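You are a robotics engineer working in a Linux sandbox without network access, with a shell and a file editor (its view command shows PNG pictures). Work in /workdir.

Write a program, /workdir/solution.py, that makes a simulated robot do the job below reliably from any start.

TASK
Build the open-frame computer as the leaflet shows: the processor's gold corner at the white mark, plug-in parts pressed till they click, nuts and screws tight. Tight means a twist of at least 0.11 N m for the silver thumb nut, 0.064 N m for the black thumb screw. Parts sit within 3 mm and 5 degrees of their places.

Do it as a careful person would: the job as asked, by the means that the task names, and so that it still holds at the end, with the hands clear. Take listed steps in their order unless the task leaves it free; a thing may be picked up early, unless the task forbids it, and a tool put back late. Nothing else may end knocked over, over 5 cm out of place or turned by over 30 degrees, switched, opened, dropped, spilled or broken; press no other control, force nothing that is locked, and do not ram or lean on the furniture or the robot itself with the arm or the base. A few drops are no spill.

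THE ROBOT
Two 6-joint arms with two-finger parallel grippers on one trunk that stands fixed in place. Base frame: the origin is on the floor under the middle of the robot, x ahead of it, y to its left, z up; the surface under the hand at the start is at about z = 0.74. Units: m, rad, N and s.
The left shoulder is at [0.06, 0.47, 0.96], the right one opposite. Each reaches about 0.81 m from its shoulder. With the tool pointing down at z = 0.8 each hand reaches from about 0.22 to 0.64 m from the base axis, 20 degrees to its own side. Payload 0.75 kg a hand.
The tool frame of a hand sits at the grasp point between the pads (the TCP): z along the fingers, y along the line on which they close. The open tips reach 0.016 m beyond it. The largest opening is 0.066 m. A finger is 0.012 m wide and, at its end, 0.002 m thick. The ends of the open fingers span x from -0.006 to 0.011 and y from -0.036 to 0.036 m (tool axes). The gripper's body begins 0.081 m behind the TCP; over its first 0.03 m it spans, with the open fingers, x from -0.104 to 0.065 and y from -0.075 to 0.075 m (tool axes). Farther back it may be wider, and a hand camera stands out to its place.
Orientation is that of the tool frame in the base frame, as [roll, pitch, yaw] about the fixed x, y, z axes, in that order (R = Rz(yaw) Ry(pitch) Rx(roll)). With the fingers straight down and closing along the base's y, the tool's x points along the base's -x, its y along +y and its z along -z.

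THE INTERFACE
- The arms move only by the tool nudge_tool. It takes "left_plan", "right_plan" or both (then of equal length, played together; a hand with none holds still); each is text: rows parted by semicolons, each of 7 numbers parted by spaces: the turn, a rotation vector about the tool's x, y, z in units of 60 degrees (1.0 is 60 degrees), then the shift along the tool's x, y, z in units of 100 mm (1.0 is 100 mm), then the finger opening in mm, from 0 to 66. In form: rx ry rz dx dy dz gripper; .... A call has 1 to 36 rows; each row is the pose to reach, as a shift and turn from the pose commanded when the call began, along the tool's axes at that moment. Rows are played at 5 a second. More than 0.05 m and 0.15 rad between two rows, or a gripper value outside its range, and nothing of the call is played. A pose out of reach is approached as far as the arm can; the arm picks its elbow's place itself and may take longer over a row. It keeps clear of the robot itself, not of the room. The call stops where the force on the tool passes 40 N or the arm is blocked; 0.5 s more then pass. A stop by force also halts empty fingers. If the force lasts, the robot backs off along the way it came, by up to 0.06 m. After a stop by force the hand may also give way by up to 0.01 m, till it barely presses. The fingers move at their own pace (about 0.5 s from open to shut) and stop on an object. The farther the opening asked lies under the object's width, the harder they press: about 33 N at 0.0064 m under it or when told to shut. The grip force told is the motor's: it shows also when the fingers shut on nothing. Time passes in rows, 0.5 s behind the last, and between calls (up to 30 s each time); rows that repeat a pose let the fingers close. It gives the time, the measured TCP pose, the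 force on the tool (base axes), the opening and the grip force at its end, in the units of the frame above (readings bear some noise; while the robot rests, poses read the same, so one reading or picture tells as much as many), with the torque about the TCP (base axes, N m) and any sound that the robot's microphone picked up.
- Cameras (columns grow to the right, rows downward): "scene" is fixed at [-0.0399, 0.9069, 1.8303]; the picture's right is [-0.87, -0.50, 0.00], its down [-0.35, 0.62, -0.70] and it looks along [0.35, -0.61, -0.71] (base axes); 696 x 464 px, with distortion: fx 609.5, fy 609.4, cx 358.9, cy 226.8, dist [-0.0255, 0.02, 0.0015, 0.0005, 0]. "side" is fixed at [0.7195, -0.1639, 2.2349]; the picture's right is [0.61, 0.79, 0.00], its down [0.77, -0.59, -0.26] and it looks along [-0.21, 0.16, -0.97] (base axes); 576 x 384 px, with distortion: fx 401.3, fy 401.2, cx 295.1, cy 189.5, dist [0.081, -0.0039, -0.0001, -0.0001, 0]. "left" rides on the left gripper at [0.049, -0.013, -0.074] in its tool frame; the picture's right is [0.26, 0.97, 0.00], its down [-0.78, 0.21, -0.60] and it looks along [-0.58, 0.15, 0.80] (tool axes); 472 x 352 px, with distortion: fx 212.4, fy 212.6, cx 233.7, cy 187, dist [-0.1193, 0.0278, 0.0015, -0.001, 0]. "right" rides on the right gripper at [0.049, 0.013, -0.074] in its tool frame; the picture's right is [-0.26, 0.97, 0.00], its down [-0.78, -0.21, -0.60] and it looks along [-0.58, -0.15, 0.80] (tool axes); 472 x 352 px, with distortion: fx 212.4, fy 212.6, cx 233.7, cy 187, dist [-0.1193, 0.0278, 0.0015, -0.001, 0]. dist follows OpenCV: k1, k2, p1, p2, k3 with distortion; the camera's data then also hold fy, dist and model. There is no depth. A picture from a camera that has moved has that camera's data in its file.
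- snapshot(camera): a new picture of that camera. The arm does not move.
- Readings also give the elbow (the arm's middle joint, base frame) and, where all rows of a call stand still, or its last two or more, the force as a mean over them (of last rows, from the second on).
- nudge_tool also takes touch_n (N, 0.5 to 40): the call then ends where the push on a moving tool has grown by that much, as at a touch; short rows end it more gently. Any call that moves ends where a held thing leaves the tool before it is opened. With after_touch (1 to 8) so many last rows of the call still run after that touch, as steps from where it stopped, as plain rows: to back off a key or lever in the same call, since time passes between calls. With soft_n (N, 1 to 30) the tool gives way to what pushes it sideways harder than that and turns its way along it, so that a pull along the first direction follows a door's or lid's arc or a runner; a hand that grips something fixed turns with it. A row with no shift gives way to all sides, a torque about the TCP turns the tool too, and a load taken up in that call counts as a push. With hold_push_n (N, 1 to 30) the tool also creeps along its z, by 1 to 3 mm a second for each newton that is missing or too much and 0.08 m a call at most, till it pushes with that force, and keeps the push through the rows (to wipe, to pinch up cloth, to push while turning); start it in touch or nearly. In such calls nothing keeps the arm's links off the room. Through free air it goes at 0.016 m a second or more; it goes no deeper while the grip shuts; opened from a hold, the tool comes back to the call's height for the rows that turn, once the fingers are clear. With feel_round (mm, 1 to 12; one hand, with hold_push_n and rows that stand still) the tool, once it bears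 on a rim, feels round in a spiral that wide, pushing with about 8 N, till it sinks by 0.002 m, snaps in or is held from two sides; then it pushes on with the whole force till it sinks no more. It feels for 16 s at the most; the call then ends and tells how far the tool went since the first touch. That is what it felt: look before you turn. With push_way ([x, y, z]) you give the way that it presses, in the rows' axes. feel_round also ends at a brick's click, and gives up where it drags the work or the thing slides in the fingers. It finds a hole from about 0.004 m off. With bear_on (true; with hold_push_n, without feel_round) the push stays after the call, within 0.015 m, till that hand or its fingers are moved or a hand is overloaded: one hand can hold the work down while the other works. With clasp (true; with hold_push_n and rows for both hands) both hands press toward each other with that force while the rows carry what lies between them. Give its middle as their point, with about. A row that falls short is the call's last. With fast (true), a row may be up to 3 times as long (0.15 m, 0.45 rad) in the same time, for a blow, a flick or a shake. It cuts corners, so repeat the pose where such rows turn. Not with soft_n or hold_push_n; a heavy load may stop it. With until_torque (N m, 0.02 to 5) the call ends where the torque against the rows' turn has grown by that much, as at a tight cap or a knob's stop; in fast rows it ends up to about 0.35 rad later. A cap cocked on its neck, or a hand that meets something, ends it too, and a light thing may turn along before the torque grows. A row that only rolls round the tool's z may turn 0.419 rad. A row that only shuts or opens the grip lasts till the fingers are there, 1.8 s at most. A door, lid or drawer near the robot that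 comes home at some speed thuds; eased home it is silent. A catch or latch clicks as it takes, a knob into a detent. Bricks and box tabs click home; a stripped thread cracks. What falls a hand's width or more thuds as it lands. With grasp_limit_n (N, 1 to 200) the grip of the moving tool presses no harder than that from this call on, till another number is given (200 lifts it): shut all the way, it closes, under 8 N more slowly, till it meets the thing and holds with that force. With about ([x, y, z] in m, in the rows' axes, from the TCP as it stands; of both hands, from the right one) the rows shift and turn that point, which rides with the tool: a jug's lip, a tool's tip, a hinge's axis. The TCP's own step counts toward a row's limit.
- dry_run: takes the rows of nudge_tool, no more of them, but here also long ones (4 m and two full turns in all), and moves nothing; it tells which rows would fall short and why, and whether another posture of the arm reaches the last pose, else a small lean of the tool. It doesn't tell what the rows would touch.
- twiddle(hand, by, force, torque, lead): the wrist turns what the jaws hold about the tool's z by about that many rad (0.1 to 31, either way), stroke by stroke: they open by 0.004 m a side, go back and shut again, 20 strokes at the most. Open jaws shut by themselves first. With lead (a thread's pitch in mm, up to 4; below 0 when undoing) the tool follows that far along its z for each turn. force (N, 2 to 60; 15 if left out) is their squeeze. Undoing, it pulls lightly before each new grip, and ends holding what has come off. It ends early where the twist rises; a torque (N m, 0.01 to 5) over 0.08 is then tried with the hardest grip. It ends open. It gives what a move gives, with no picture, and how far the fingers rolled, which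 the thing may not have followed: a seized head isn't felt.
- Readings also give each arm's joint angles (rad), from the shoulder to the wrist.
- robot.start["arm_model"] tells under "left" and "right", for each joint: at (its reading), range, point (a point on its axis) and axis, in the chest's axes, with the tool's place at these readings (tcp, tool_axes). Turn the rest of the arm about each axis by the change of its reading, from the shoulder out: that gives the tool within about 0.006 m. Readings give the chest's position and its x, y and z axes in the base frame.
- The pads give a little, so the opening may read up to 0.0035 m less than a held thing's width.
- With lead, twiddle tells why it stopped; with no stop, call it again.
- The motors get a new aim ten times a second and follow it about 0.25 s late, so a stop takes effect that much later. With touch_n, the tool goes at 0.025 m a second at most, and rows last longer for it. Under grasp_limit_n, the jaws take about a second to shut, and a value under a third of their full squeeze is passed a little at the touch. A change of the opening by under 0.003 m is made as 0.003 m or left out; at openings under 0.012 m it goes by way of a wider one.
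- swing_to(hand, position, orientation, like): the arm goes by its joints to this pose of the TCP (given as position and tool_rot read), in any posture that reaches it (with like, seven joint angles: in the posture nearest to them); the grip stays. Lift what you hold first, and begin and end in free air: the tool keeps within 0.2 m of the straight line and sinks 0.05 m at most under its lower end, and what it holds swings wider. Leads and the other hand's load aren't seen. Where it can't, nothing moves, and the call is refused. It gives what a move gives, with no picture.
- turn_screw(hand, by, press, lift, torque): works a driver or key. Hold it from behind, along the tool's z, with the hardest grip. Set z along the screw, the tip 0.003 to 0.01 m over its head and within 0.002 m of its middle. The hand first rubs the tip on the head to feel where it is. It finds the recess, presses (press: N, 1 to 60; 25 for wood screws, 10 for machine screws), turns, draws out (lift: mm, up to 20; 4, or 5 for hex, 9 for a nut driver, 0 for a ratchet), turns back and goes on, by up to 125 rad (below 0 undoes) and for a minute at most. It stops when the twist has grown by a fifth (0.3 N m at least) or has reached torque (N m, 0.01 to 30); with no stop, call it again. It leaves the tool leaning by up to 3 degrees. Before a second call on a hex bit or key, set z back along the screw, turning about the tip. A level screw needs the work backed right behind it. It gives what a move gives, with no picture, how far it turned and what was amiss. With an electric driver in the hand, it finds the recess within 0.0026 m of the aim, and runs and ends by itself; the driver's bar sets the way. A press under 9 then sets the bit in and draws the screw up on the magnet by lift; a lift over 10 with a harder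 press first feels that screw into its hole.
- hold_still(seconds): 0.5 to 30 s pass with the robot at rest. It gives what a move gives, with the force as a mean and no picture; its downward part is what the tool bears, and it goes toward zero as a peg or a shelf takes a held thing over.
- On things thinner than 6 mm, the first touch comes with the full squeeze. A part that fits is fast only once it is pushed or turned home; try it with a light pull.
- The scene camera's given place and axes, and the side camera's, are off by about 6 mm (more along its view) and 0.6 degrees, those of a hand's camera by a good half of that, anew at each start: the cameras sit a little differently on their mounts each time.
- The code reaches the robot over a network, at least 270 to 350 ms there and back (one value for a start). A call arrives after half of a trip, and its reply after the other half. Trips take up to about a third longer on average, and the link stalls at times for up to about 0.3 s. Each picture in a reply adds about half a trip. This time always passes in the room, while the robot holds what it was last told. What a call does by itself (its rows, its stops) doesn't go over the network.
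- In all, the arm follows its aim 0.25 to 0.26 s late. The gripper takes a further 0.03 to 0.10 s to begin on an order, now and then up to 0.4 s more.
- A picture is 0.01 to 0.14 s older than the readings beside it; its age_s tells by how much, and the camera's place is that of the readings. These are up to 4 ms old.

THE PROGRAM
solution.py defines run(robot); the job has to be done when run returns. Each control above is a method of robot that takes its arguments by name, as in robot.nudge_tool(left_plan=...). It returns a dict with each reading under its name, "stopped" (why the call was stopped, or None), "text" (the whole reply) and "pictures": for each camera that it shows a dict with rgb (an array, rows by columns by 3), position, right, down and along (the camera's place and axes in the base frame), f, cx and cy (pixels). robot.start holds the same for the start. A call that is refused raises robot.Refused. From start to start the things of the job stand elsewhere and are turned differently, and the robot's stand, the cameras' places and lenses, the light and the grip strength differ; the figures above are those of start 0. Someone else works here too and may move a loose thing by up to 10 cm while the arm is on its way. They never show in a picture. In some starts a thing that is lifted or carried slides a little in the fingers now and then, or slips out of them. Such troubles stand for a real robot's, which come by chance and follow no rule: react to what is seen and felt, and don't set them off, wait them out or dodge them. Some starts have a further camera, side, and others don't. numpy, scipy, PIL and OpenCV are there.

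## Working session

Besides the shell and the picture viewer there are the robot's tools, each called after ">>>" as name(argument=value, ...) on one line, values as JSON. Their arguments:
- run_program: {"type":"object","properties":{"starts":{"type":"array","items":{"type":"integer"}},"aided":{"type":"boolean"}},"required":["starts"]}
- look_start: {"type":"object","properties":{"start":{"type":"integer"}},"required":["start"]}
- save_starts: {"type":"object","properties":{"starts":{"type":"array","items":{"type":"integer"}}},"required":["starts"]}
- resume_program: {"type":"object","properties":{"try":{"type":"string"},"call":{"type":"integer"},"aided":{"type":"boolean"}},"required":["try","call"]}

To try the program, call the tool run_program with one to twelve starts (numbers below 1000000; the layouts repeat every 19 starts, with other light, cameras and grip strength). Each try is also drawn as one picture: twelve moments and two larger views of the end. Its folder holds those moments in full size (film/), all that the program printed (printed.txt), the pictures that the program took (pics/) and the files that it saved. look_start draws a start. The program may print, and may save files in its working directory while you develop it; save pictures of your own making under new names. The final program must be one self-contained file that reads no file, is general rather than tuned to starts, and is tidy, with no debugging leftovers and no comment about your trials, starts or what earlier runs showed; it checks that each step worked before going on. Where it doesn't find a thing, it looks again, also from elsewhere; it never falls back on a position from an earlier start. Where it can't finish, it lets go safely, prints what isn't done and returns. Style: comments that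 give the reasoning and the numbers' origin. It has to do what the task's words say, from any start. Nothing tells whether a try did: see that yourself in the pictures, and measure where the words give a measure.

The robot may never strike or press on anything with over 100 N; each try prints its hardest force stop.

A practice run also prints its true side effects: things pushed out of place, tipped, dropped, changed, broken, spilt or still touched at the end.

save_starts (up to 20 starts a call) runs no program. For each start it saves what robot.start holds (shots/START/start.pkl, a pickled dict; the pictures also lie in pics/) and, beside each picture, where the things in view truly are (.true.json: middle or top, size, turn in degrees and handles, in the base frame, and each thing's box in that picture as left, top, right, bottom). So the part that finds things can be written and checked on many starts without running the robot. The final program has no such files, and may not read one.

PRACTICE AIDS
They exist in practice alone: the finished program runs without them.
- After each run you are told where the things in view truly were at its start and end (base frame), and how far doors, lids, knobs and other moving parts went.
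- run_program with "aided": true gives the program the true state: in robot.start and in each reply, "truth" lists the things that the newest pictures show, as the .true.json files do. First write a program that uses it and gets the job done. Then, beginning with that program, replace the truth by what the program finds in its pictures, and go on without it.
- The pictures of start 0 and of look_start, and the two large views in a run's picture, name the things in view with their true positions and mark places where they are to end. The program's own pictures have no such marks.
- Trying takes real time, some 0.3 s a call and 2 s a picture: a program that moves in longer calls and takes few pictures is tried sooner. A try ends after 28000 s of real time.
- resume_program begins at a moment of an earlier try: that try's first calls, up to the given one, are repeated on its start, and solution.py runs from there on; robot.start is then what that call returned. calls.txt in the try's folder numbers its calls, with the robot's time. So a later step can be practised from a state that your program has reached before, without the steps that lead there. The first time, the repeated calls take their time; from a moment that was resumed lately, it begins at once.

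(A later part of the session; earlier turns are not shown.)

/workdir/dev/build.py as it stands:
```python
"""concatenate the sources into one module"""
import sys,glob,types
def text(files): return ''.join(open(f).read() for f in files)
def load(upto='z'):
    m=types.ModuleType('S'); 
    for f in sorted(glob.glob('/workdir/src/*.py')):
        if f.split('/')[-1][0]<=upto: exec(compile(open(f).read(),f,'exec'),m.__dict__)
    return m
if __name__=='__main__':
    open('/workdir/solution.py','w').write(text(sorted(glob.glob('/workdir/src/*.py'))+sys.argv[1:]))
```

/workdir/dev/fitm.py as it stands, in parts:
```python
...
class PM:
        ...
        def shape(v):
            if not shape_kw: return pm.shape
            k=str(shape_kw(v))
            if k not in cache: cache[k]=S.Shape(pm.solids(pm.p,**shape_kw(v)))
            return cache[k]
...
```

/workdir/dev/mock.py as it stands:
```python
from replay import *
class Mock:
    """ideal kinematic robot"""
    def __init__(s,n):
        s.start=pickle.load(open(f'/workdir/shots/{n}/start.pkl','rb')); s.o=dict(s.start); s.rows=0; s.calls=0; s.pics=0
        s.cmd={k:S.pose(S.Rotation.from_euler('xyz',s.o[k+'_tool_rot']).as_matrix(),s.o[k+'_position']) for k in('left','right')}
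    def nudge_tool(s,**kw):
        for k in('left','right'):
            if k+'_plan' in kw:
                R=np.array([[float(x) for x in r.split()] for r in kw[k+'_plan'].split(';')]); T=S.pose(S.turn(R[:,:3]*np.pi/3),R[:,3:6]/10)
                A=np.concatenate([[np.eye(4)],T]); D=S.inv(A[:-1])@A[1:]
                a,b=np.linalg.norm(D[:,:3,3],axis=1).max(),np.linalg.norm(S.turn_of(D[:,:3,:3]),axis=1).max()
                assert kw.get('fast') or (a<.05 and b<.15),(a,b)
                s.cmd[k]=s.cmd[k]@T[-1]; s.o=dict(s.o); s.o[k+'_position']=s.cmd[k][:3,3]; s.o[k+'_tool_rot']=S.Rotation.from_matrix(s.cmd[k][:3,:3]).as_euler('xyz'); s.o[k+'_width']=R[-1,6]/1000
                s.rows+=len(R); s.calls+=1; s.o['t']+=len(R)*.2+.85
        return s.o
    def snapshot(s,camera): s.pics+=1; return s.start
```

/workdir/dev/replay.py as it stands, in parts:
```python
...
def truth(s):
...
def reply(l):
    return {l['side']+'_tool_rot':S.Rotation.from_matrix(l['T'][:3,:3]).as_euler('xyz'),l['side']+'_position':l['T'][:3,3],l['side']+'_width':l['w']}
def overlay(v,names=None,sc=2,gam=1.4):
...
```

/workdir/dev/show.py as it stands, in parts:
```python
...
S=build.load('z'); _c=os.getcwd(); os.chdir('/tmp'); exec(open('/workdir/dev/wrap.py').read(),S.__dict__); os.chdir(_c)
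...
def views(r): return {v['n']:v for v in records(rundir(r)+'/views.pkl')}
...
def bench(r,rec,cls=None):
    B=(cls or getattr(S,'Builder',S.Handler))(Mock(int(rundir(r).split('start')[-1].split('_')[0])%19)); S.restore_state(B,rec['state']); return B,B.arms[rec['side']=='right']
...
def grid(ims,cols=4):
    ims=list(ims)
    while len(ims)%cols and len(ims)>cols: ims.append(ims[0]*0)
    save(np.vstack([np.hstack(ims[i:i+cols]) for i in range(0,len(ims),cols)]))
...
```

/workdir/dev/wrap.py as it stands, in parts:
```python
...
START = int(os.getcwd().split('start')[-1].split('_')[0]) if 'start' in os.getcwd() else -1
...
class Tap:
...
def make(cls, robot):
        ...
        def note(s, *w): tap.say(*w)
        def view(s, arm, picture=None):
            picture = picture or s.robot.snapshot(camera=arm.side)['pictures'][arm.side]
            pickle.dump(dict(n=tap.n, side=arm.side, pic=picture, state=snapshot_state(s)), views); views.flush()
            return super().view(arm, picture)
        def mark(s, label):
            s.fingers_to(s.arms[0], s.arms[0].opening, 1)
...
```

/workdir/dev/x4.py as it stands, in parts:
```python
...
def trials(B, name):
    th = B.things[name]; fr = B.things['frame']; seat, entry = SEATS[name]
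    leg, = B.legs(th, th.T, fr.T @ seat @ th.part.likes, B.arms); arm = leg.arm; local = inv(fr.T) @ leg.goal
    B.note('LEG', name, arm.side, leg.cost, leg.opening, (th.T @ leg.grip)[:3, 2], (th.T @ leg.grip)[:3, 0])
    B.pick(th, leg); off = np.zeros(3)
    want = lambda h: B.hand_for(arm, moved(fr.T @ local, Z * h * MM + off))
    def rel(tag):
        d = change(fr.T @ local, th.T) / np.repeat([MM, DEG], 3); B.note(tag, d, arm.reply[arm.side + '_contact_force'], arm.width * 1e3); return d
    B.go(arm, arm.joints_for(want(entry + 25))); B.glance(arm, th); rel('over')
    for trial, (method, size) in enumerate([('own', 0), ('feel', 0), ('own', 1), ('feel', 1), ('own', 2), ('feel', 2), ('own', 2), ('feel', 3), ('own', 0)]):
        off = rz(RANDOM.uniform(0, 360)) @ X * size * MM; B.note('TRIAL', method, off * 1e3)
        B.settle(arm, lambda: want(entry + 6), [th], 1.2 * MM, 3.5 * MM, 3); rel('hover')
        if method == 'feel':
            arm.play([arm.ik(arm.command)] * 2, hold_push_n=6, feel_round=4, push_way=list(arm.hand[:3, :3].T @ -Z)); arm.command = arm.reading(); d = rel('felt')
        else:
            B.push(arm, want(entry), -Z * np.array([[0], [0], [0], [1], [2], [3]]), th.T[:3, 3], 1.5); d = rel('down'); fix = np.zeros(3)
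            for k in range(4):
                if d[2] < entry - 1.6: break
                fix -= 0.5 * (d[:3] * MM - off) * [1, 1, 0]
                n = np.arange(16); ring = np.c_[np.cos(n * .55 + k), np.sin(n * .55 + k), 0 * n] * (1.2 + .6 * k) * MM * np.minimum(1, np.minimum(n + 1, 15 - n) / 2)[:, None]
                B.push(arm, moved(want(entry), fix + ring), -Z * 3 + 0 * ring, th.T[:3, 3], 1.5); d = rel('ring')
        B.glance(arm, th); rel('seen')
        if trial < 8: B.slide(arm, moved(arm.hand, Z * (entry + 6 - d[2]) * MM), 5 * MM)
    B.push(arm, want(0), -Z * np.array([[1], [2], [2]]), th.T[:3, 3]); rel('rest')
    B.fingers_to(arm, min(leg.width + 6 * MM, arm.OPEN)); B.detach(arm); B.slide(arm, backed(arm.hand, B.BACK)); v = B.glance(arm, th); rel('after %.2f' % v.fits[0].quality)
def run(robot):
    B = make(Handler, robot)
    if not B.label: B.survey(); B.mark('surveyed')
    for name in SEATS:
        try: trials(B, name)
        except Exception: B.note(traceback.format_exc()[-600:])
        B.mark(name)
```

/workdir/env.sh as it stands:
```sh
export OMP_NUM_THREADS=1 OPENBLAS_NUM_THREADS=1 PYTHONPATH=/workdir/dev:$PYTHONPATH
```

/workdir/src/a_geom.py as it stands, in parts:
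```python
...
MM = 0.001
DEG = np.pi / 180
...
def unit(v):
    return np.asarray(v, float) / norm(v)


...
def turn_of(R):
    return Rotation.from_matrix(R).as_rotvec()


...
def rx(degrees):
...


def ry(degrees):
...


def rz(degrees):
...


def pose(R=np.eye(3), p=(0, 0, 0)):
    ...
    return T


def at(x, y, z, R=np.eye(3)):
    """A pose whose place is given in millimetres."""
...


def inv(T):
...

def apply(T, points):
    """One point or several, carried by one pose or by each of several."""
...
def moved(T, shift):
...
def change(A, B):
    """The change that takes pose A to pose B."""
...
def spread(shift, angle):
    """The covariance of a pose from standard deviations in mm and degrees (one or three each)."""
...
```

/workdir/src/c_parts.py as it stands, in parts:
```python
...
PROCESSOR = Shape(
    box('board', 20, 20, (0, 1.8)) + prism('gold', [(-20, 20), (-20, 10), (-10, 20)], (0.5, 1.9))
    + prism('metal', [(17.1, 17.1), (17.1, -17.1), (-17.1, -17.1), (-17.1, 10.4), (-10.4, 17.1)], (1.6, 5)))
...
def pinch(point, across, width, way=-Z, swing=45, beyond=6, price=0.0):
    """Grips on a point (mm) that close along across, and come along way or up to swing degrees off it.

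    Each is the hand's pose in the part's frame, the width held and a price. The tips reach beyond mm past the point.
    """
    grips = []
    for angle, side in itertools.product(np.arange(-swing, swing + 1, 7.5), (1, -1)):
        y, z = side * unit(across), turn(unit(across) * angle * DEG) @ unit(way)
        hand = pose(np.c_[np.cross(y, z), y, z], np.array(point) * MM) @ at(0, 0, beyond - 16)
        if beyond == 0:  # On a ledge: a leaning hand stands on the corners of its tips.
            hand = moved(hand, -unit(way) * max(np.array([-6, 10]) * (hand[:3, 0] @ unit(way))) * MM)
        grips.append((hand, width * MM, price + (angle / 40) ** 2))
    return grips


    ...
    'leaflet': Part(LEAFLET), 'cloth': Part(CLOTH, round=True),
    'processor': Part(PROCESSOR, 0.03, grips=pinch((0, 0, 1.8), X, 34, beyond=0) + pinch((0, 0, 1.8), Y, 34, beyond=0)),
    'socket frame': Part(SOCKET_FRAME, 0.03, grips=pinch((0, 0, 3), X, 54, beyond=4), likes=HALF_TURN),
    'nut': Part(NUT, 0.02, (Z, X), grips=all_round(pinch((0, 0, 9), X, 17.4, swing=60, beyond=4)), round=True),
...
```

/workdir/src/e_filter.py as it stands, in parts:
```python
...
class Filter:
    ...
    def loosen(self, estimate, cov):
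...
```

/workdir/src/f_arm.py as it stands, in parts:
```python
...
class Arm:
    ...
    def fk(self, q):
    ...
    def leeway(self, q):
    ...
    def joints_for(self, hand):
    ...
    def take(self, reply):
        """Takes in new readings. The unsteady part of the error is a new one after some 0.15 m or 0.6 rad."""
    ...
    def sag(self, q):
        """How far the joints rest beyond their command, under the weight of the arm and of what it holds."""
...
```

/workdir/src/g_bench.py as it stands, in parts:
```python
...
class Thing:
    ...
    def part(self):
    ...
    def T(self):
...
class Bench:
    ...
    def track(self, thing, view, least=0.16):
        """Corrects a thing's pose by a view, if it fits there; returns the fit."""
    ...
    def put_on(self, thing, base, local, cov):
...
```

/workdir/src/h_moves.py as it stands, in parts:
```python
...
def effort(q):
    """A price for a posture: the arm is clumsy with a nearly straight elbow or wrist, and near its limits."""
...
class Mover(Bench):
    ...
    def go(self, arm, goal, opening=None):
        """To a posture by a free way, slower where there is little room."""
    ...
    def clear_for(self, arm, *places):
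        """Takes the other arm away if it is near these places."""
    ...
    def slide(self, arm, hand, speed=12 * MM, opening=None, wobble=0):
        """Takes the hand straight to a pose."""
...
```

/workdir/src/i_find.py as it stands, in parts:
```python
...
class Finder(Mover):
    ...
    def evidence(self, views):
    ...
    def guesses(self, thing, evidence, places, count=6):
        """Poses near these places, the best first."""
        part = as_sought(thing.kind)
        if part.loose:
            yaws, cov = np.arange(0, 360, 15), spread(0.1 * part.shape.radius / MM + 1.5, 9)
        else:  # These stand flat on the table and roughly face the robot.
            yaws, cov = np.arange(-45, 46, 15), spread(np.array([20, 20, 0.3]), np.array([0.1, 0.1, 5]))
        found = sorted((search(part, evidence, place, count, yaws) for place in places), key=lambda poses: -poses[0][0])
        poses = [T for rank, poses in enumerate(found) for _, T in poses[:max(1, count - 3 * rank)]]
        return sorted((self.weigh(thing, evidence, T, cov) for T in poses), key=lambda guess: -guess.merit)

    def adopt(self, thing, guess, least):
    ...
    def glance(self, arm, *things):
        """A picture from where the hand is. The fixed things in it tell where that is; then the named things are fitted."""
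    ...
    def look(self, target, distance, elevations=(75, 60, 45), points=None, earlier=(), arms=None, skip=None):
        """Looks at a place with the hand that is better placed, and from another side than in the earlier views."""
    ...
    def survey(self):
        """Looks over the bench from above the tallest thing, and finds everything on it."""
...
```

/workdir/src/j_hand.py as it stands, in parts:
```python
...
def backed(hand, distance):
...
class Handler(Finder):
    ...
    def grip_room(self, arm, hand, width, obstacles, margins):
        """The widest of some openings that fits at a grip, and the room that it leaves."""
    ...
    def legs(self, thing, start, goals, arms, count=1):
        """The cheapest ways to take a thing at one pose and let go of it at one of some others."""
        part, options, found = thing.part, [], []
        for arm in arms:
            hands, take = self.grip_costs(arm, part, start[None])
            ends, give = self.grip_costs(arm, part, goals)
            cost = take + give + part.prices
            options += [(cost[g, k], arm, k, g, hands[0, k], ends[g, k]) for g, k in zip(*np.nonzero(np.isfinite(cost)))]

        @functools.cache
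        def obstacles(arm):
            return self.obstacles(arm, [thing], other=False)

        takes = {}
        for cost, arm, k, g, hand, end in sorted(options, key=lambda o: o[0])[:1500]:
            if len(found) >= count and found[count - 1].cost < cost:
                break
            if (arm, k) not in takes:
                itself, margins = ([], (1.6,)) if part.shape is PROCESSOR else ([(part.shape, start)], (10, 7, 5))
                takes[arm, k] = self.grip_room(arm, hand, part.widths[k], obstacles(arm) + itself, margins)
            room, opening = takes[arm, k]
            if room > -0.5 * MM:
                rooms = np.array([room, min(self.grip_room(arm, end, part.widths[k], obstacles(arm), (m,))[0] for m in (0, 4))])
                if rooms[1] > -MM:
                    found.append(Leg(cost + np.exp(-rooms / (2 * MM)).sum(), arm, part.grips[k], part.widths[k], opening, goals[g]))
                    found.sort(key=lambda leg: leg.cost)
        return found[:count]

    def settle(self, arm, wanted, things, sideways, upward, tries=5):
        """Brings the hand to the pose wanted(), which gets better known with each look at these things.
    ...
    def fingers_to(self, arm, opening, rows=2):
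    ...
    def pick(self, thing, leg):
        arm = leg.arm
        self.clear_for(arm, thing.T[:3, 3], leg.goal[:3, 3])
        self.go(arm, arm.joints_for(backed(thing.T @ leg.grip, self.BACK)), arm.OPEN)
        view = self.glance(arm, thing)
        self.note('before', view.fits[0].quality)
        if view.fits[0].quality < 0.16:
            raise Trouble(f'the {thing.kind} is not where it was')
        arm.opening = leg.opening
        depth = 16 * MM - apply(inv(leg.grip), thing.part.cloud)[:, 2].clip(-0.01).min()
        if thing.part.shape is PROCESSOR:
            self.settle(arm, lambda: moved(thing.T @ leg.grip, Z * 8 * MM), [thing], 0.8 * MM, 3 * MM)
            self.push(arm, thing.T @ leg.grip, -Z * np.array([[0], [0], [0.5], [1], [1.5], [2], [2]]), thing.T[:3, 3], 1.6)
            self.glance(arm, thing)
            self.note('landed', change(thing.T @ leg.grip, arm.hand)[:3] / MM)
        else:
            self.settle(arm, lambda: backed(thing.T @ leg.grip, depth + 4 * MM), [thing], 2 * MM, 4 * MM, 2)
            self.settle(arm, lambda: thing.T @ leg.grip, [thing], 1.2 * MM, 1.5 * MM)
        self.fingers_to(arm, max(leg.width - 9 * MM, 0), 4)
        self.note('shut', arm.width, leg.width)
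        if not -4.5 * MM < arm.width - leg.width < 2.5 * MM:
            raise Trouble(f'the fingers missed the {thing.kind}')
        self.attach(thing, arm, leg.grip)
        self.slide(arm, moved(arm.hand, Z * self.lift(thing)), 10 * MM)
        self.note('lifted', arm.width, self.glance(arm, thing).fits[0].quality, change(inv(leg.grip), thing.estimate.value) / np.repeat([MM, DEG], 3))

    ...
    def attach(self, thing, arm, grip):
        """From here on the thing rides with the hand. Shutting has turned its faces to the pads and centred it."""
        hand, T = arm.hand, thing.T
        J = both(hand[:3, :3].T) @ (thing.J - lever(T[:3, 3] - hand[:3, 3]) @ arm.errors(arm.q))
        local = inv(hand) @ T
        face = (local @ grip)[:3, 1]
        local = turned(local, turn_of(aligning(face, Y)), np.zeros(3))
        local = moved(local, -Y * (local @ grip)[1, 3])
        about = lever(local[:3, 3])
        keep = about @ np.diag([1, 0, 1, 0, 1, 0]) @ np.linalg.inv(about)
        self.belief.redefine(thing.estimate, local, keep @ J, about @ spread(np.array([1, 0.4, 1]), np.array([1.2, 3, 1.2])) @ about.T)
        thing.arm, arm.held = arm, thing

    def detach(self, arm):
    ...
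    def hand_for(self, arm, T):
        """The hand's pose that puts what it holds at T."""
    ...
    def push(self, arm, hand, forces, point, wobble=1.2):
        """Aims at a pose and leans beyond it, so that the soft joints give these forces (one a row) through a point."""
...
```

View /tmp/a.png

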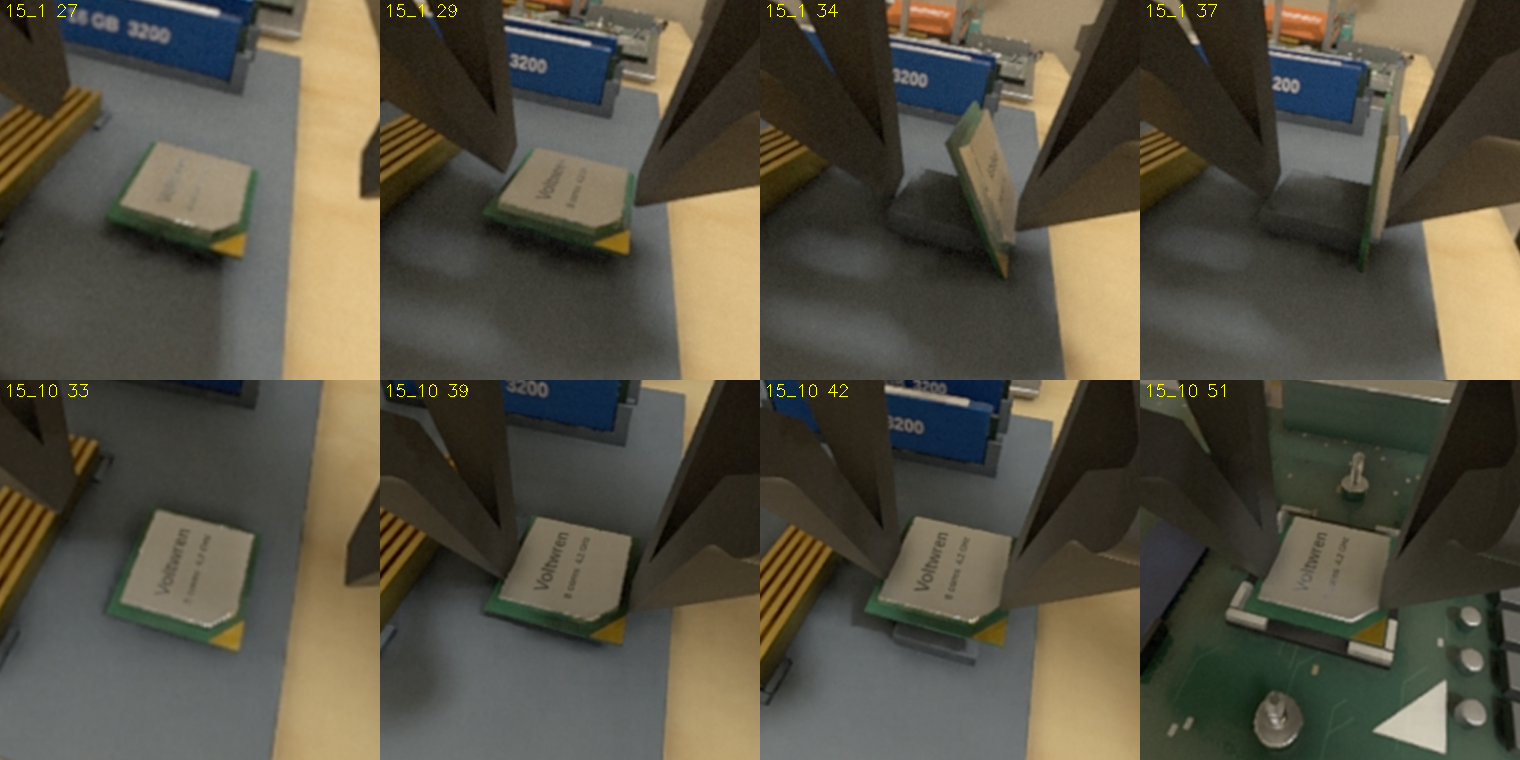

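```bash
cd /workdir; . ./env.sh; cat > /tmp/d6.py <<'E'
from show import *
r='15_10'; V=views(r); print(list(V)[:14]); ims=[]
for n in list(V)[:14]:
    B,arm=bench(r,V[n]); t=B.things['right tray']; print(n,V[n]['side'],t.found,t.T[:3,3],S.turn_of(t.T[:3,:3])/S.DEG,[k for k,t in B.things.items() if t.found])
B,arm=bench(r,V[17])
for n in list(V)[5:9]:
    b,a=bench(r,V[n]); arm=B.arms[1]; arm.q=a.q; v=B.view(arm,V[n]['pic']); ims.append(np.ascontiguousarray(overlay(v,None,1)[::-1,::-1][40:-40,40:-40]))
grid(ims,2)
E
python3 /tmp/d6.py
```

```text
[0, 3, 5, 7, 9, 11, 13, 15, 17, 19, 21, 23, 25, 27]
0 right False [0. 0. 0.] [0. 0. 0.] []
3 left False [0. 0. 0.] [0. 0. 0.] []
5 left False [0. 0. 0.] [0. 0. 0.] ['frame']
7 left False [0. 0. 0.] [0. 0. 0.] ['frame']
9 right False [0. 0. 0.] [0. 0. 0.] ['frame', 'left tray', 'processor', 'heat shield', 'memory 1', 'memory 2', 'cooler', 'disk']
11 right False [0. 0. 0.] [0. 0. 0.] ['frame', 'left tray', 'processor', 'heat shield', 'memory 1', 'memory 2', 'cooler', 'disk']
13 right False [0. 0. 0.] [0. 0. 0.] ['frame', 'left tray', 'processor', 'heat shield', 'memory 1', 'memory 2', 'cooler', 'disk']
15 right False [0. 0. 0.] [0. 0. 0.] ['frame', 'left tray', 'processor', 'heat shield', 'memory 1', 'memory 2', 'cooler', 'disk']
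17 right True [ 0.38 -0.26  0.74] [ -0.03   0.02 -89.57] ['frame', 'left tray', 'right tray', 'leaflet', 'cloth', 'processor', 'heat shield', 'memory 1', 'memory 2', 'cooler', 'graphics card', 'disk']
19 right True [ 0.38 -0.26  0.74] [ -0.04   0.02 -89.65] ['frame', 'left tray', 'right tray', 'leaflet', 'cloth', 'processor', 'heat shield', 'memory 1', 'memory 2', 'cooler', 'graphics card', 'disk']
21 right True [ 0.38 -0.26  0.74] [ -0.06   0.03 -89.75] ['frame', 'left tray', 'right tray', 'leaflet', 'cloth', 'processor', 'heat shield', 'memory 1', 'memory 2', 'cooler', 'sound card', 'graphics card', 'disk']
23 left True [ 0.38 -0.26  0.74] [ -0.06   0.03 -89.79] ['frame', 'left tray', 'right tray', 'leaflet', 'cloth', 'processor', 'heat shield', 'memory 1', 'memory 2', 'cooler', 'fan', 'sound card', 'graphics card', 'disk']
25 left True [ 0.38 -0.26  0.74] [ -0.06   0.03 -89.8 ] ['frame', 'left tray', 'right tray', 'leaflet', 'cloth', 'processor', 'heat shield', 'memory 1', 'memory 2', 'cooler', 'fan', 'sound card', 'graphics card', 'disk']
27 left True [ 0.38 -0.26  0.74] [ -0.06   0.03 -89.8 ] ['frame', 'left tray', 'right tray', 'leaflet', 'cloth', 'processor', 'heat shield', 'memory 1', 'memory 2', 'cooler', 'fan', 'sound card', 'graphics card', 'disk']
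```

View /tmp/a.png

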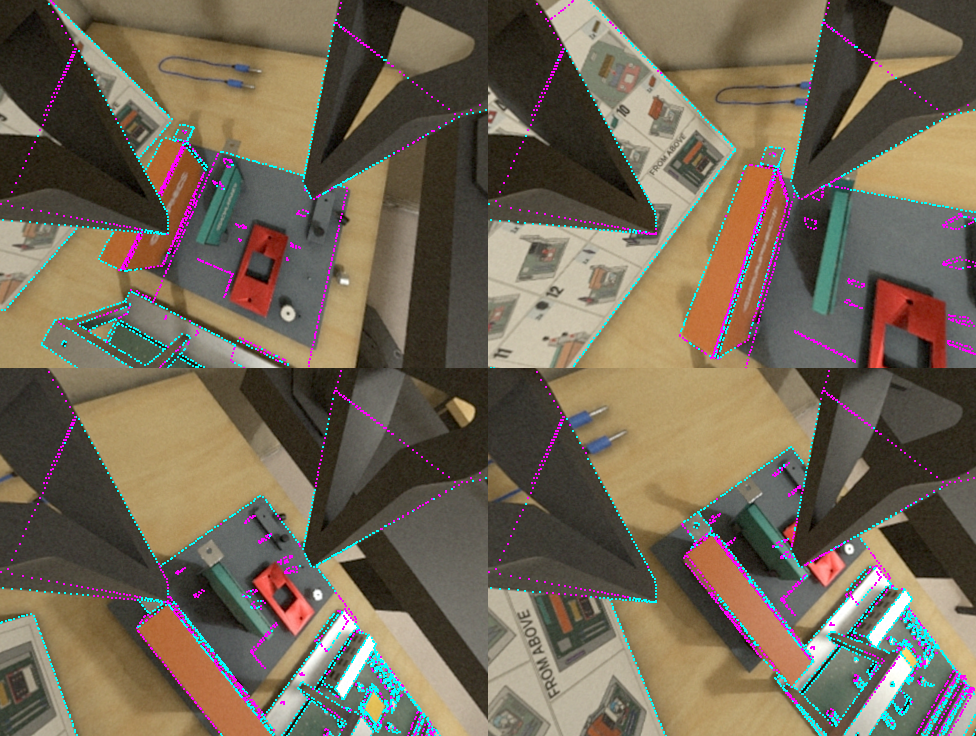

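```bash
cd /workdir; . ./env.sh; python3 - <<'E'
def sub(f,a,b):
    t=open(f).read(); assert a in t,(f,a); open(f,'w').write(t.replace(a,b,1))
sub('src/c_parts.py',"""        if beyond == 0:  # On a ledge: a leaning hand stands on the corners of its tips.
            hand = moved(hand, -unit(way) * max(np.array([-6, 10]) * (hand[:3, 0] @ unit(way))) * MM)
""","""        if beyond == 0:  # Then it is the corners of a leaning hand's tips that come down to the point.
            hand = moved(hand, -unit(way) * max(np.array([-6, 6]) * (hand[:3, 0] @ unit(way))) * MM)
""")
sub('src/c_parts.py',"pinch((0, 0, 1.8), X, 34, beyond=0) + pinch((0, 0, 1.8), Y, 34, beyond=0)","pinch((0, 0, 1.4), X, 37, beyond=0) + pinch((0, 0, 1.4), Y, 37, beyond=0)")
sub('src/j_hand.py',"""                itself, margins = ([], (1.6,)) if part.shape is PROCESSOR else ([(part.shape, start)], (10, 7, 5))
                takes[arm, k] = self.grip_room(arm, hand, part.widths[k], obstacles(arm) + itself, margins)
""","""                takes[arm, k] = self.grip_room(arm, hand, part.widths[k], obstacles(arm) + [(part.shape, start)], (10, 7, 5))
""")
t=open('src/j_hand.py').read(); a=t.index("        if thing.part.shape is PROCESSOR:"); b=t.index("        self.fingers_to(arm, max(leg.width")
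t=t[:a]+"""        self.settle(arm, lambda: backed(thing.T @ leg.grip, depth + 5 * MM), [thing], 2.5 * MM, 5 * MM, 2)
        self.settle(arm, lambda: thing.T @ leg.grip, [thing], 1.2 * MM, max(0.8 * MM, depth / 6), 7)
"""+t[b:]
t=t.replace("leg.width - 9 * MM","leg.width - 12 * MM").replace("-4.5 * MM < arm.width - leg.width < 2.5 * MM","-5.5 * MM < arm.width - leg.width < 3 * MM").replace("np.array([1, 0.4, 1])","np.array([1, 0.8, 1])")
open('src/j_hand.py','w').write(t)
sub('src/i_find.py',"""        poses = [T for rank""","""        found = [[(score, T) for score, T in poses if part.loose or T[0, 0] > 0.6] for poses in found]
        poses = [T for rank""")
E
cat > dev/x2.py <<'E'
SEATS = {'processor': (at(0, 0, 21.4), 2.6), 'socket frame': (at(0, 0, 23.8), 13), 'heat shield': (at(53, 0, 21.3), 3.4), 'memory 1': (at(5, 92.2, 19), 6), 'memory 2': (at(5, 118.2, 19), 6),
         'sound card': (at(153, -39.8, 18.6), 7.2), 'disk': (at(115, 166.1, 9), 20.4), 'nut 1': (at(0, -44, 29.8), 7), 'nut 2': (at(0, 44, 29.8), 7), 'cooler': (at(0, 0, 26.2), 3.6),
         'fan': (at(-35, 0, 31), 32), 'graphics card': (at(90, -8, 18.6), 7.2), 'screw 1': (at(98, -116.6, 114.6), 8.4), 'screw 2': (at(160.5, -116.6, 114.6), 8.4)}
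def by_truth(B, th):
    cs = {tuple(np.round(t['centre'], 2)): t for t in (t for k, v in B.tap.truth.items() if th.kind in k and 'thumb' in k for _, t in v)} or \
         {tuple(t['centre']): t for f in glob.glob(f'/workdir/shots/{START % 19}/pics/*.true.json') for t in json.load(open(f))['things'] if 'thumb ' + th.kind in t['name']}
    ts = sorted((t for t in cs.values() if abs(t['centre'][1] - B.things['frame'].T[1, 3]) > .15 and t['centre'][2] < .78), key=lambda t: t['tilt']); t = ts[0 if th.name[-1] == '1' else -1]
    c = np.array(t['centre']); vs = []
    for k in range(2): vs.append(B.look(c, 0.125, earlier=vs))
    g = B.guesses(th, B.evidence(vs), [c[:2]]); B.note('small', [x.merit for x in g], g[0].T[:3, 3], g[0].T[2, :3], c, t['tilt']); B.adopt(th, g[0], 0)
def install(B, name, force):
    th = B.things[name]; fr = B.things['cooler' if name == 'fan' else 'frame']; seat, entry = SEATS[name]; rnd = th.part.round
    if rnd: by_truth(B, th)
    if name == 'fan': seat = moved(seat, Z * 9 * MM); entry -= 9
    goals = fr.T @ seat @ (pose(rz(np.arange(0, 360, 30))) if rnd else th.part.likes)
    if rnd: goals = moved(goals, Z * 5 * MM)
    leg, = B.legs(th, th.T, goals, B.arms); arm = leg.arm; local = inv(fr.T) @ moved(leg.goal, -Z * 5 * MM * rnd)
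    B.note('LEG', name, arm.side, leg.cost, leg.opening, (th.T @ leg.grip)[:3, 2], (leg.goal @ leg.grip)[:3, 2])
    B.pick(th, leg)
    want = lambda h: B.hand_for(arm, moved(fr.T @ local, Z * h * MM))
    def rel(tag):
        d = change(fr.T @ local, th.T) / np.repeat([MM, DEG], 3); B.note(tag, d, arm.reply[arm.side + '_contact_force'], arm.width * 1e3); return d
    also = [th] + [fr] * (name == 'fan')
    B.go(arm, arm.joints_for(want(entry + 25))); B.glance(arm, *also); rel('over')
    for attempt in range(1 if rnd else 2):
        B.settle(arm, lambda: want(entry + 7), also, 1.0 * MM, 3.5 * MM, 4); rel('hover')
        B.push(arm, want(entry), -Z * np.array([[0], [0], [0], [1], [2], [3]]), th.T[:3, 3], 1.5); d = rel('down'); fix = np.zeros(3)
        for k in range(4):
            if d[2] < entry - 1.6: break
            fix -= 0.5 * d[:3] * MM * [1, 1, 0]
            n = np.arange(16); ring = np.c_[np.cos(n * .55 + k), np.sin(n * .55 + k), 0 * n] * (1.2 + .6 * k) * MM * np.minimum(1, np.minimum(n + 1, 15 - n) / 2)[:, None]
            B.push(arm, moved(want(entry), fix + ring), -Z * 3 + 0 * ring, th.T[:3, 3], 1.5); d = rel('ring')
        B.glance(arm, *also); d = rel('seen')
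        if d[2] < entry - 1.2: break
    if rnd:
        if arm.hand[2, 2] > -0.99:
            B.fingers_to(arm, leg.width + 8 * MM); B.detach(arm); B.slide(arm, backed(arm.hand, B.BACK)); B.glance(arm, th); rel('let go')
            hands = moved(pose(rz(np.arange(0, 360, 15)) @ rx(180), apply(th.T, th.part.shape.centre * [0, 0, 0])), Z * (th.part.shape.high.max(0)[2] + 7 * MM))
            cost, arm, k = min(((effort(a.joints_for(h)) + effort(a.joints_for(backed(h, .04))), a, k) for a in B.arms for k, h in enumerate(hands)), key=lambda o: o[0])
            grip = lambda: pose(hands[k][:3, :3], apply(th.T, Z * (th.part.shape.high.max(0)[2] - 9 * MM)) + Z * 16 * MM)
            B.clear_for(arm, th.T[:3, 3]); B.go(arm, arm.joints_for(backed(grip(), .04)), leg.width + 14 * MM); B.glance(arm, th)
            B.settle(arm, lambda: backed(grip(), .015), [th], 2 * MM, 4 * MM, 2); B.settle(arm, grip, [th], 1 * MM, 1.5 * MM)
        for k in range(4):
            r = B.robot.twiddle(hand=arm.side, by=[3, 6, 12, 12][k], force=15, torque=0.14 if 'nut' in name else 0.078, lead=1.0); arm.take(r); arm.command = arm.fk(arm.q - arm.sag(arm.q)); arm.opening = arm.width
            if arm.held: B.detach(arm); B.put_on(th, fr, moved(local, Z * d[2] * MM), spread(np.array([1, 1, 3]), 3))
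            B.belief.loosen(th.estimate, spread(np.array([.3, .3, 3]), 1)); B.glance(arm, th); rel('twiddled'); B.note('tool', change(fr.T @ local, arm.hand)[:3] * 1e3, arm.q)
            if 'twist' in r['text'] or 'tight' in r['text']: break
    else:
        hs = np.r_[np.arange(d[2], 0, -2.), 0]; B.push(arm, np.array([want(h) for h in hs]), -Z * 3 + 0 * hs[:, None], th.T[:3, 3], 1.5); rel('slid'); last = 3
        for f in force:
            B.push(arm, want(0), np.linspace(last, f, 4)[1:, None] * -Z, th.T[:3, 3]); rel('push %d' % f); last = f
            if 'click' in arm.reply['text'] or arm.reply['stopped']: break
        B.glance(arm, *also); rel('seen')
        if not arm.reply['stopped']: B.push(arm, arm.hand, np.linspace(last, 0, 4)[1:, None] * -Z, th.T[:3, 3]); rel('relaxed')
        B.fingers_to(arm, min(leg.width + 8 * MM, arm.OPEN)); B.detach(arm)
    B.slide(arm, backed(arm.hand, B.BACK)); B.belief.loosen(th.estimate, spread(np.array([.5, .5, 4 if name == 'fan' else 1]), 1)); v = B.glance(arm, *also); rel('after %.2f' % v.fits[0].quality)
    if name == 'fan':
        top = lambda h: moved(th.T @ leg.grip, Z * (8 + h) * MM)
        B.fingers_to(arm, 0.004); B.settle(arm, lambda: top(8), also, 1.5 * MM, 3 * MM); B.slide(arm, top(0), 4 * MM, wobble=1.2); last = 0; h0 = top(0)
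        for f in (5, 12, 20):
            B.push(arm, h0, np.linspace(last, f, 4)[1:, None] * -Z, arm.hand[:3, 3]); last = f; B.note('press', f, change(top(0), arm.hand)[:3] * 1e3, arm.reply[arm.side + '_contact_force'])
            if 'click' in arm.reply['text']: break
        B.push(arm, arm.hand, np.linspace(last, 0, 4)[1:, None] * -Z, arm.hand[:3, 3]); B.slide(arm, backed(arm.hand, B.BACK), opening=arm.OPEN); B.glance(arm, *also); rel('pressed')
    vs = []
    for k in range(2): vs.append(B.look(apply(th.T, th.part.shape.centre), 0.125 + 1.1 * th.part.shape.radius, (55, 45, 65), earlier=[v] + vs, arms=[arm])); B.track(th, vs[-1]); rel('inspect')
def tips(B):
    arm = B.arms[0]; fr = B.things['frame']; p = apply(fr.T, np.array([-.09, .2, 0]))
    for tilt in (0, -25, -45, 25, 45):
        h = lambda z: pose(rz(-30) @ ry(180 + tilt), p + Z * z) @ at(0, 0, -16)
        if arm.leeway(arm.joints_for(h(0))) < 0: continue
        B.go(arm, arm.joints_for(h(.025)), 0.02); B.glance(arm); B.settle(arm, lambda: h(.014), [], 2 * MM, 4 * MM, 2)
        B.push(arm, h(.003), -Z * np.array([[0], [0], [1], [2], [3], [4], [4]]), p, 1.5); B.glance(arm)
        B.note('TIP', tilt, arm.hand[2, :3], (apply(arm.hand, Z * .016) - p) * 1e3, arm.reply['left_contact_force']); B.slide(arm, h(.03))
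P4 = [6, 11, 16, 22, 28]
ORDER = [('processor', [5]), ('socket frame', [6]), ('nut 1', [6]), ('nut 2', [6]), ('heat shield', P4), ('memory 1', P4), ('memory 2', P4), ('cooler', P4), ('fan', [4]), ('sound card', P4), ('graphics card', P4), ('screw 1', [6]), ('screw 2', [6]), ('disk', P4)]
def run(robot):
    B = make(Handler, robot)
    if not B.label: B.survey(); B.mark('surveyed')
    if START == 29: tips(B)
    for name, force in {10: ORDER[:6], 29: ORDER[6:7] + ORDER[9:], 48: ORDER[:2] + ORDER[4:5] + ORDER[7:9] + ORDER[-1:]}[START]:
        try: install(B, name, force)
        except Exception:
            B.note(traceback.format_exc()[-600:])
            if any(a.held for a in B.arms): break
        B.mark(name)
E
python3 dev/build.py dev/wrap.py dev/x2.py
```

```text
(no output)
```

>>> run_program(starts=[10,29,48], aided=true)

```text
start 10: the program ran to its end; ended at 495 s after 192 calls; force stops 1, the hardest at 40 N; side effects: none; picture: runs/016_start10/film.png
truly, at the start (base frame, m): processor middle [0.297, 0.375, 0.756], turned -90.0 degrees; red socket frame middle [0.362, -0.255, 0.757], turned -90.0 degrees; cooler fan middle [0.6, 0.421, 0.786], turned 121.0 degrees; silver thumb nut middle [0.309, -0.215, 0.753], turned -172.0 degrees; silver thumb nut middle [0.25, -0.281, 0.749], turned -86.0 degrees; gold heat shield middle [0.357, 0.375, 0.752], turned -90.0 degrees; memory module middle [0.362, 0.28, 0.765], turned -90.0 degrees; memory module middle [0.362, 0.232, 0.765], turned -90.0 degrees; tower cooler middle [0.512, 0.37, 0.807], turned -90.0 degrees; sound card middle [0.439, -0.328, 0.8], turned -90.0 degrees; graphics card middle [0.517, -0.299, 0.8], turned -90.0 degrees; black thumb screw middle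 [0.297, -0.33, 0.759], turned -90.0 degrees; black thumb screw middle [0.27, -0.363, 0.753], turned 65.0 degrees; purple system disk middle [0.512, 0.245, 0.796], turned -90.0 degrees; open computer frame middle [0.407, 0.01, 0.801], turned -90.0 degrees; card holder middle [0.412, -0.3, 0.761], turned -90.0 degrees
truly, at the end (base frame, m): processor middle [0.355, -0.012, 0.763], turned -90.0 degrees; red socket frame middle [0.355, -0.012, 0.767], turned 90.0 degrees; cooler fan middle [0.6, 0.421, 0.786], turned 121.0 degrees; silver thumb nut middle [0.299, -0.243, 0.753], turned -175.0 degrees; silver thumb nut middle [0.25, -0.281, 0.749], turned -86.0 degrees; gold heat shield middle [0.408, -0.012, 0.768], turned 90.0 degrees; memory module middle [0.36, 0.081, 0.779], turned 90.0 degrees; memory module middle [0.362, 0.232, 0.765], turned -90.0 degrees; tower cooler middle [0.512, 0.37, 0.807], turned -90.0 degrees; sound card middle [0.44, -0.328, 0.8], turned -90.0 degrees; graphics card middle [0.517, -0.299, 0.8], turned -90.0 degrees; black thumb screw middle [0.297, -0.33, 0.759], turned -90.0 degrees; black thumb screw middle [0.27, -0.363, 0.753], turned 65.0 degrees; purple system disk middle [0.512, 0.245, 0.796], turned -90.0 degrees; open computer frame middle [0.407, 0.011, 0.801], turned -90.0 degrees; memory holder middle [0.412, 0.32, 0.754], turned -90.0 degrees

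start 29: the program ran to its end; ended at 465 s after 202 calls; force stops 3, the hardest at 40 N; side effects: none; picture: runs/016_start29/film.png
truly, at the start (base frame, m): processor middle [0.297, 0.375, 0.756], turned -90.0 degrees; red socket frame middle [0.362, -0.255, 0.757], turned -90.0 degrees; cooler fan middle [0.6, 0.421, 0.786], turned 121.0 degrees; silver thumb nut middle [0.309, -0.215, 0.753], turned -172.0 degrees; silver thumb nut middle [0.25, -0.281, 0.749], turned -86.0 degrees; gold heat shield middle [0.357, 0.375, 0.752], turned -90.0 degrees; memory module middle [0.362, 0.28, 0.765], turned -90.0 degrees; memory module middle [0.362, 0.232, 0.765], turned -90.0 degrees; tower cooler middle [0.512, 0.37, 0.807], turned -90.0 degrees; sound card middle [0.439, -0.328, 0.8], turned -90.0 degrees; graphics card middle [0.517, -0.299, 0.8], turned -90.0 degrees; black thumb screw middle [0.297, -0.33, 0.759], turned -90.0 degrees; black thumb screw middle [0.27, -0.363, 0.753], turned 65.0 degrees; purple system disk middle [0.512, 0.245, 0.796], turned -90.0 degrees; open computer frame middle [0.407, 0.01, 0.801], turned -90.0 degrees; card holder middle [0.412, -0.3, 0.761], turned -90.0 degrees
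truly, at the end (base frame, m): processor middle [0.297, 0.377, 0.756], turned -90.0 degrees; red socket frame middle [0.361, -0.255, 0.757], turned -90.0 degrees; cooler fan middle [0.6, 0.421, 0.786], turned 121.0 degrees; silver thumb nut middle [0.308, -0.215, 0.753], turned -172.0 degrees; silver thumb nut middle [0.25, -0.281, 0.749], turned -86.0 degrees; gold heat shield middle [0.357, 0.376, 0.752], turned -90.0 degrees; memory module middle [0.362, 0.282, 0.765], turned -90.0 degrees; memory module middle [0.354, 0.104, 0.783], turned -89.0 degrees; tower cooler middle [0.512, 0.371, 0.807], turned -90.0 degrees; sound card middle [0.516, -0.07, 0.812], turned -90.0 degrees; graphics card middle [0.461, -0.041, 0.812], turned -90.0 degrees; black thumb screw middle [0.297, -0.33, 0.759], turned -90.0 degrees; black thumb screw middle [0.269, -0.364, 0.753], turned 73.0 degrees; purple system disk middle [0.47, 0.154, 0.8], turned -90.0 degrees; card holder middle [0.411, -0.3, 0.761], turned -90.0 degrees; open computer frame middle [0.407, 0.011, 0.801], turned -90.0 degrees

start 48: the program ran to its end; ended at 577 s after 253 calls; force stops 1, the hardest at 42 N; side effects: none; picture: runs/016_start48/film.png
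truly, at the start (base frame, m): processor middle [0.297, 0.375, 0.756], turned -90.0 degrees; red socket frame middle [0.362, -0.255, 0.757], turned -90.0 degrees; cooler fan middle [0.6, 0.421, 0.786], turned 121.0 degrees; silver thumb nut middle [0.309, -0.215, 0.753], turned -172.0 degrees; silver thumb nut middle [0.25, -0.281, 0.749], turned -86.0 degrees; gold heat shield middle [0.357, 0.375, 0.752], turned -90.0 degrees; memory module middle [0.362, 0.28, 0.765], turned -90.0 degrees; memory module middle [0.362, 0.232, 0.765], turned -90.0 degrees; tower cooler middle [0.512, 0.37, 0.807], turned -90.0 degrees; sound card middle [0.439, -0.328, 0.8], turned -90.0 degrees; graphics card middle [0.517, -0.299, 0.8], turned -90.0 degrees; black thumb screw middle [0.297, -0.33, 0.759], turned -90.0 degrees; black thumb screw middle [0.27, -0.363, 0.753], turned 65.0 degrees; purple system disk middle [0.512, 0.245, 0.796], turned -90.0 degrees; card holder middle [0.412, -0.3, 0.761], turned -90.0 degrees; open computer frame middle [0.407, 0.01, 0.801], turned -90.0 degrees
truly, at the end (base frame, m): processor middle [0.355, -0.012, 0.763], turned -90.0 degrees; red socket frame middle [0.355, -0.012, 0.767], turned -90.0 degrees; cooler fan middle [0.32, -0.012, 0.844], turned 90.0 degrees; silver thumb nut middle [0.309, -0.215, 0.753], turned -172.0 degrees; silver thumb nut middle [0.25, -0.281, 0.749], turned -86.0 degrees; gold heat shield middle [0.357, 0.375, 0.752], turned -90.0 degrees; memory module middle [0.362, 0.28, 0.765], turned -90.0 degrees; memory module middle [0.362, 0.232, 0.765], turned -90.0 degrees; tower cooler middle [0.34, -0.012, 0.827], turned -90.0 degrees; sound card middle [0.439, -0.328, 0.8], turned -90.0 degrees;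 graphics card middle [0.517, -0.3, 0.8], turned -90.0 degrees; black thumb screw middle [0.297, -0.33, 0.759], turned -90.0 degrees; black thumb screw middle [0.27, -0.363, 0.753], turned 65.0 degrees; purple system disk middle [0.47, 0.154, 0.8], turned -90.0 degrees; open computer frame middle [0.407, 0.011, 0.801], turned -90.0 degrees; memory holder middle [0.412, 0.32, 0.754], turned -90.0 degrees
```

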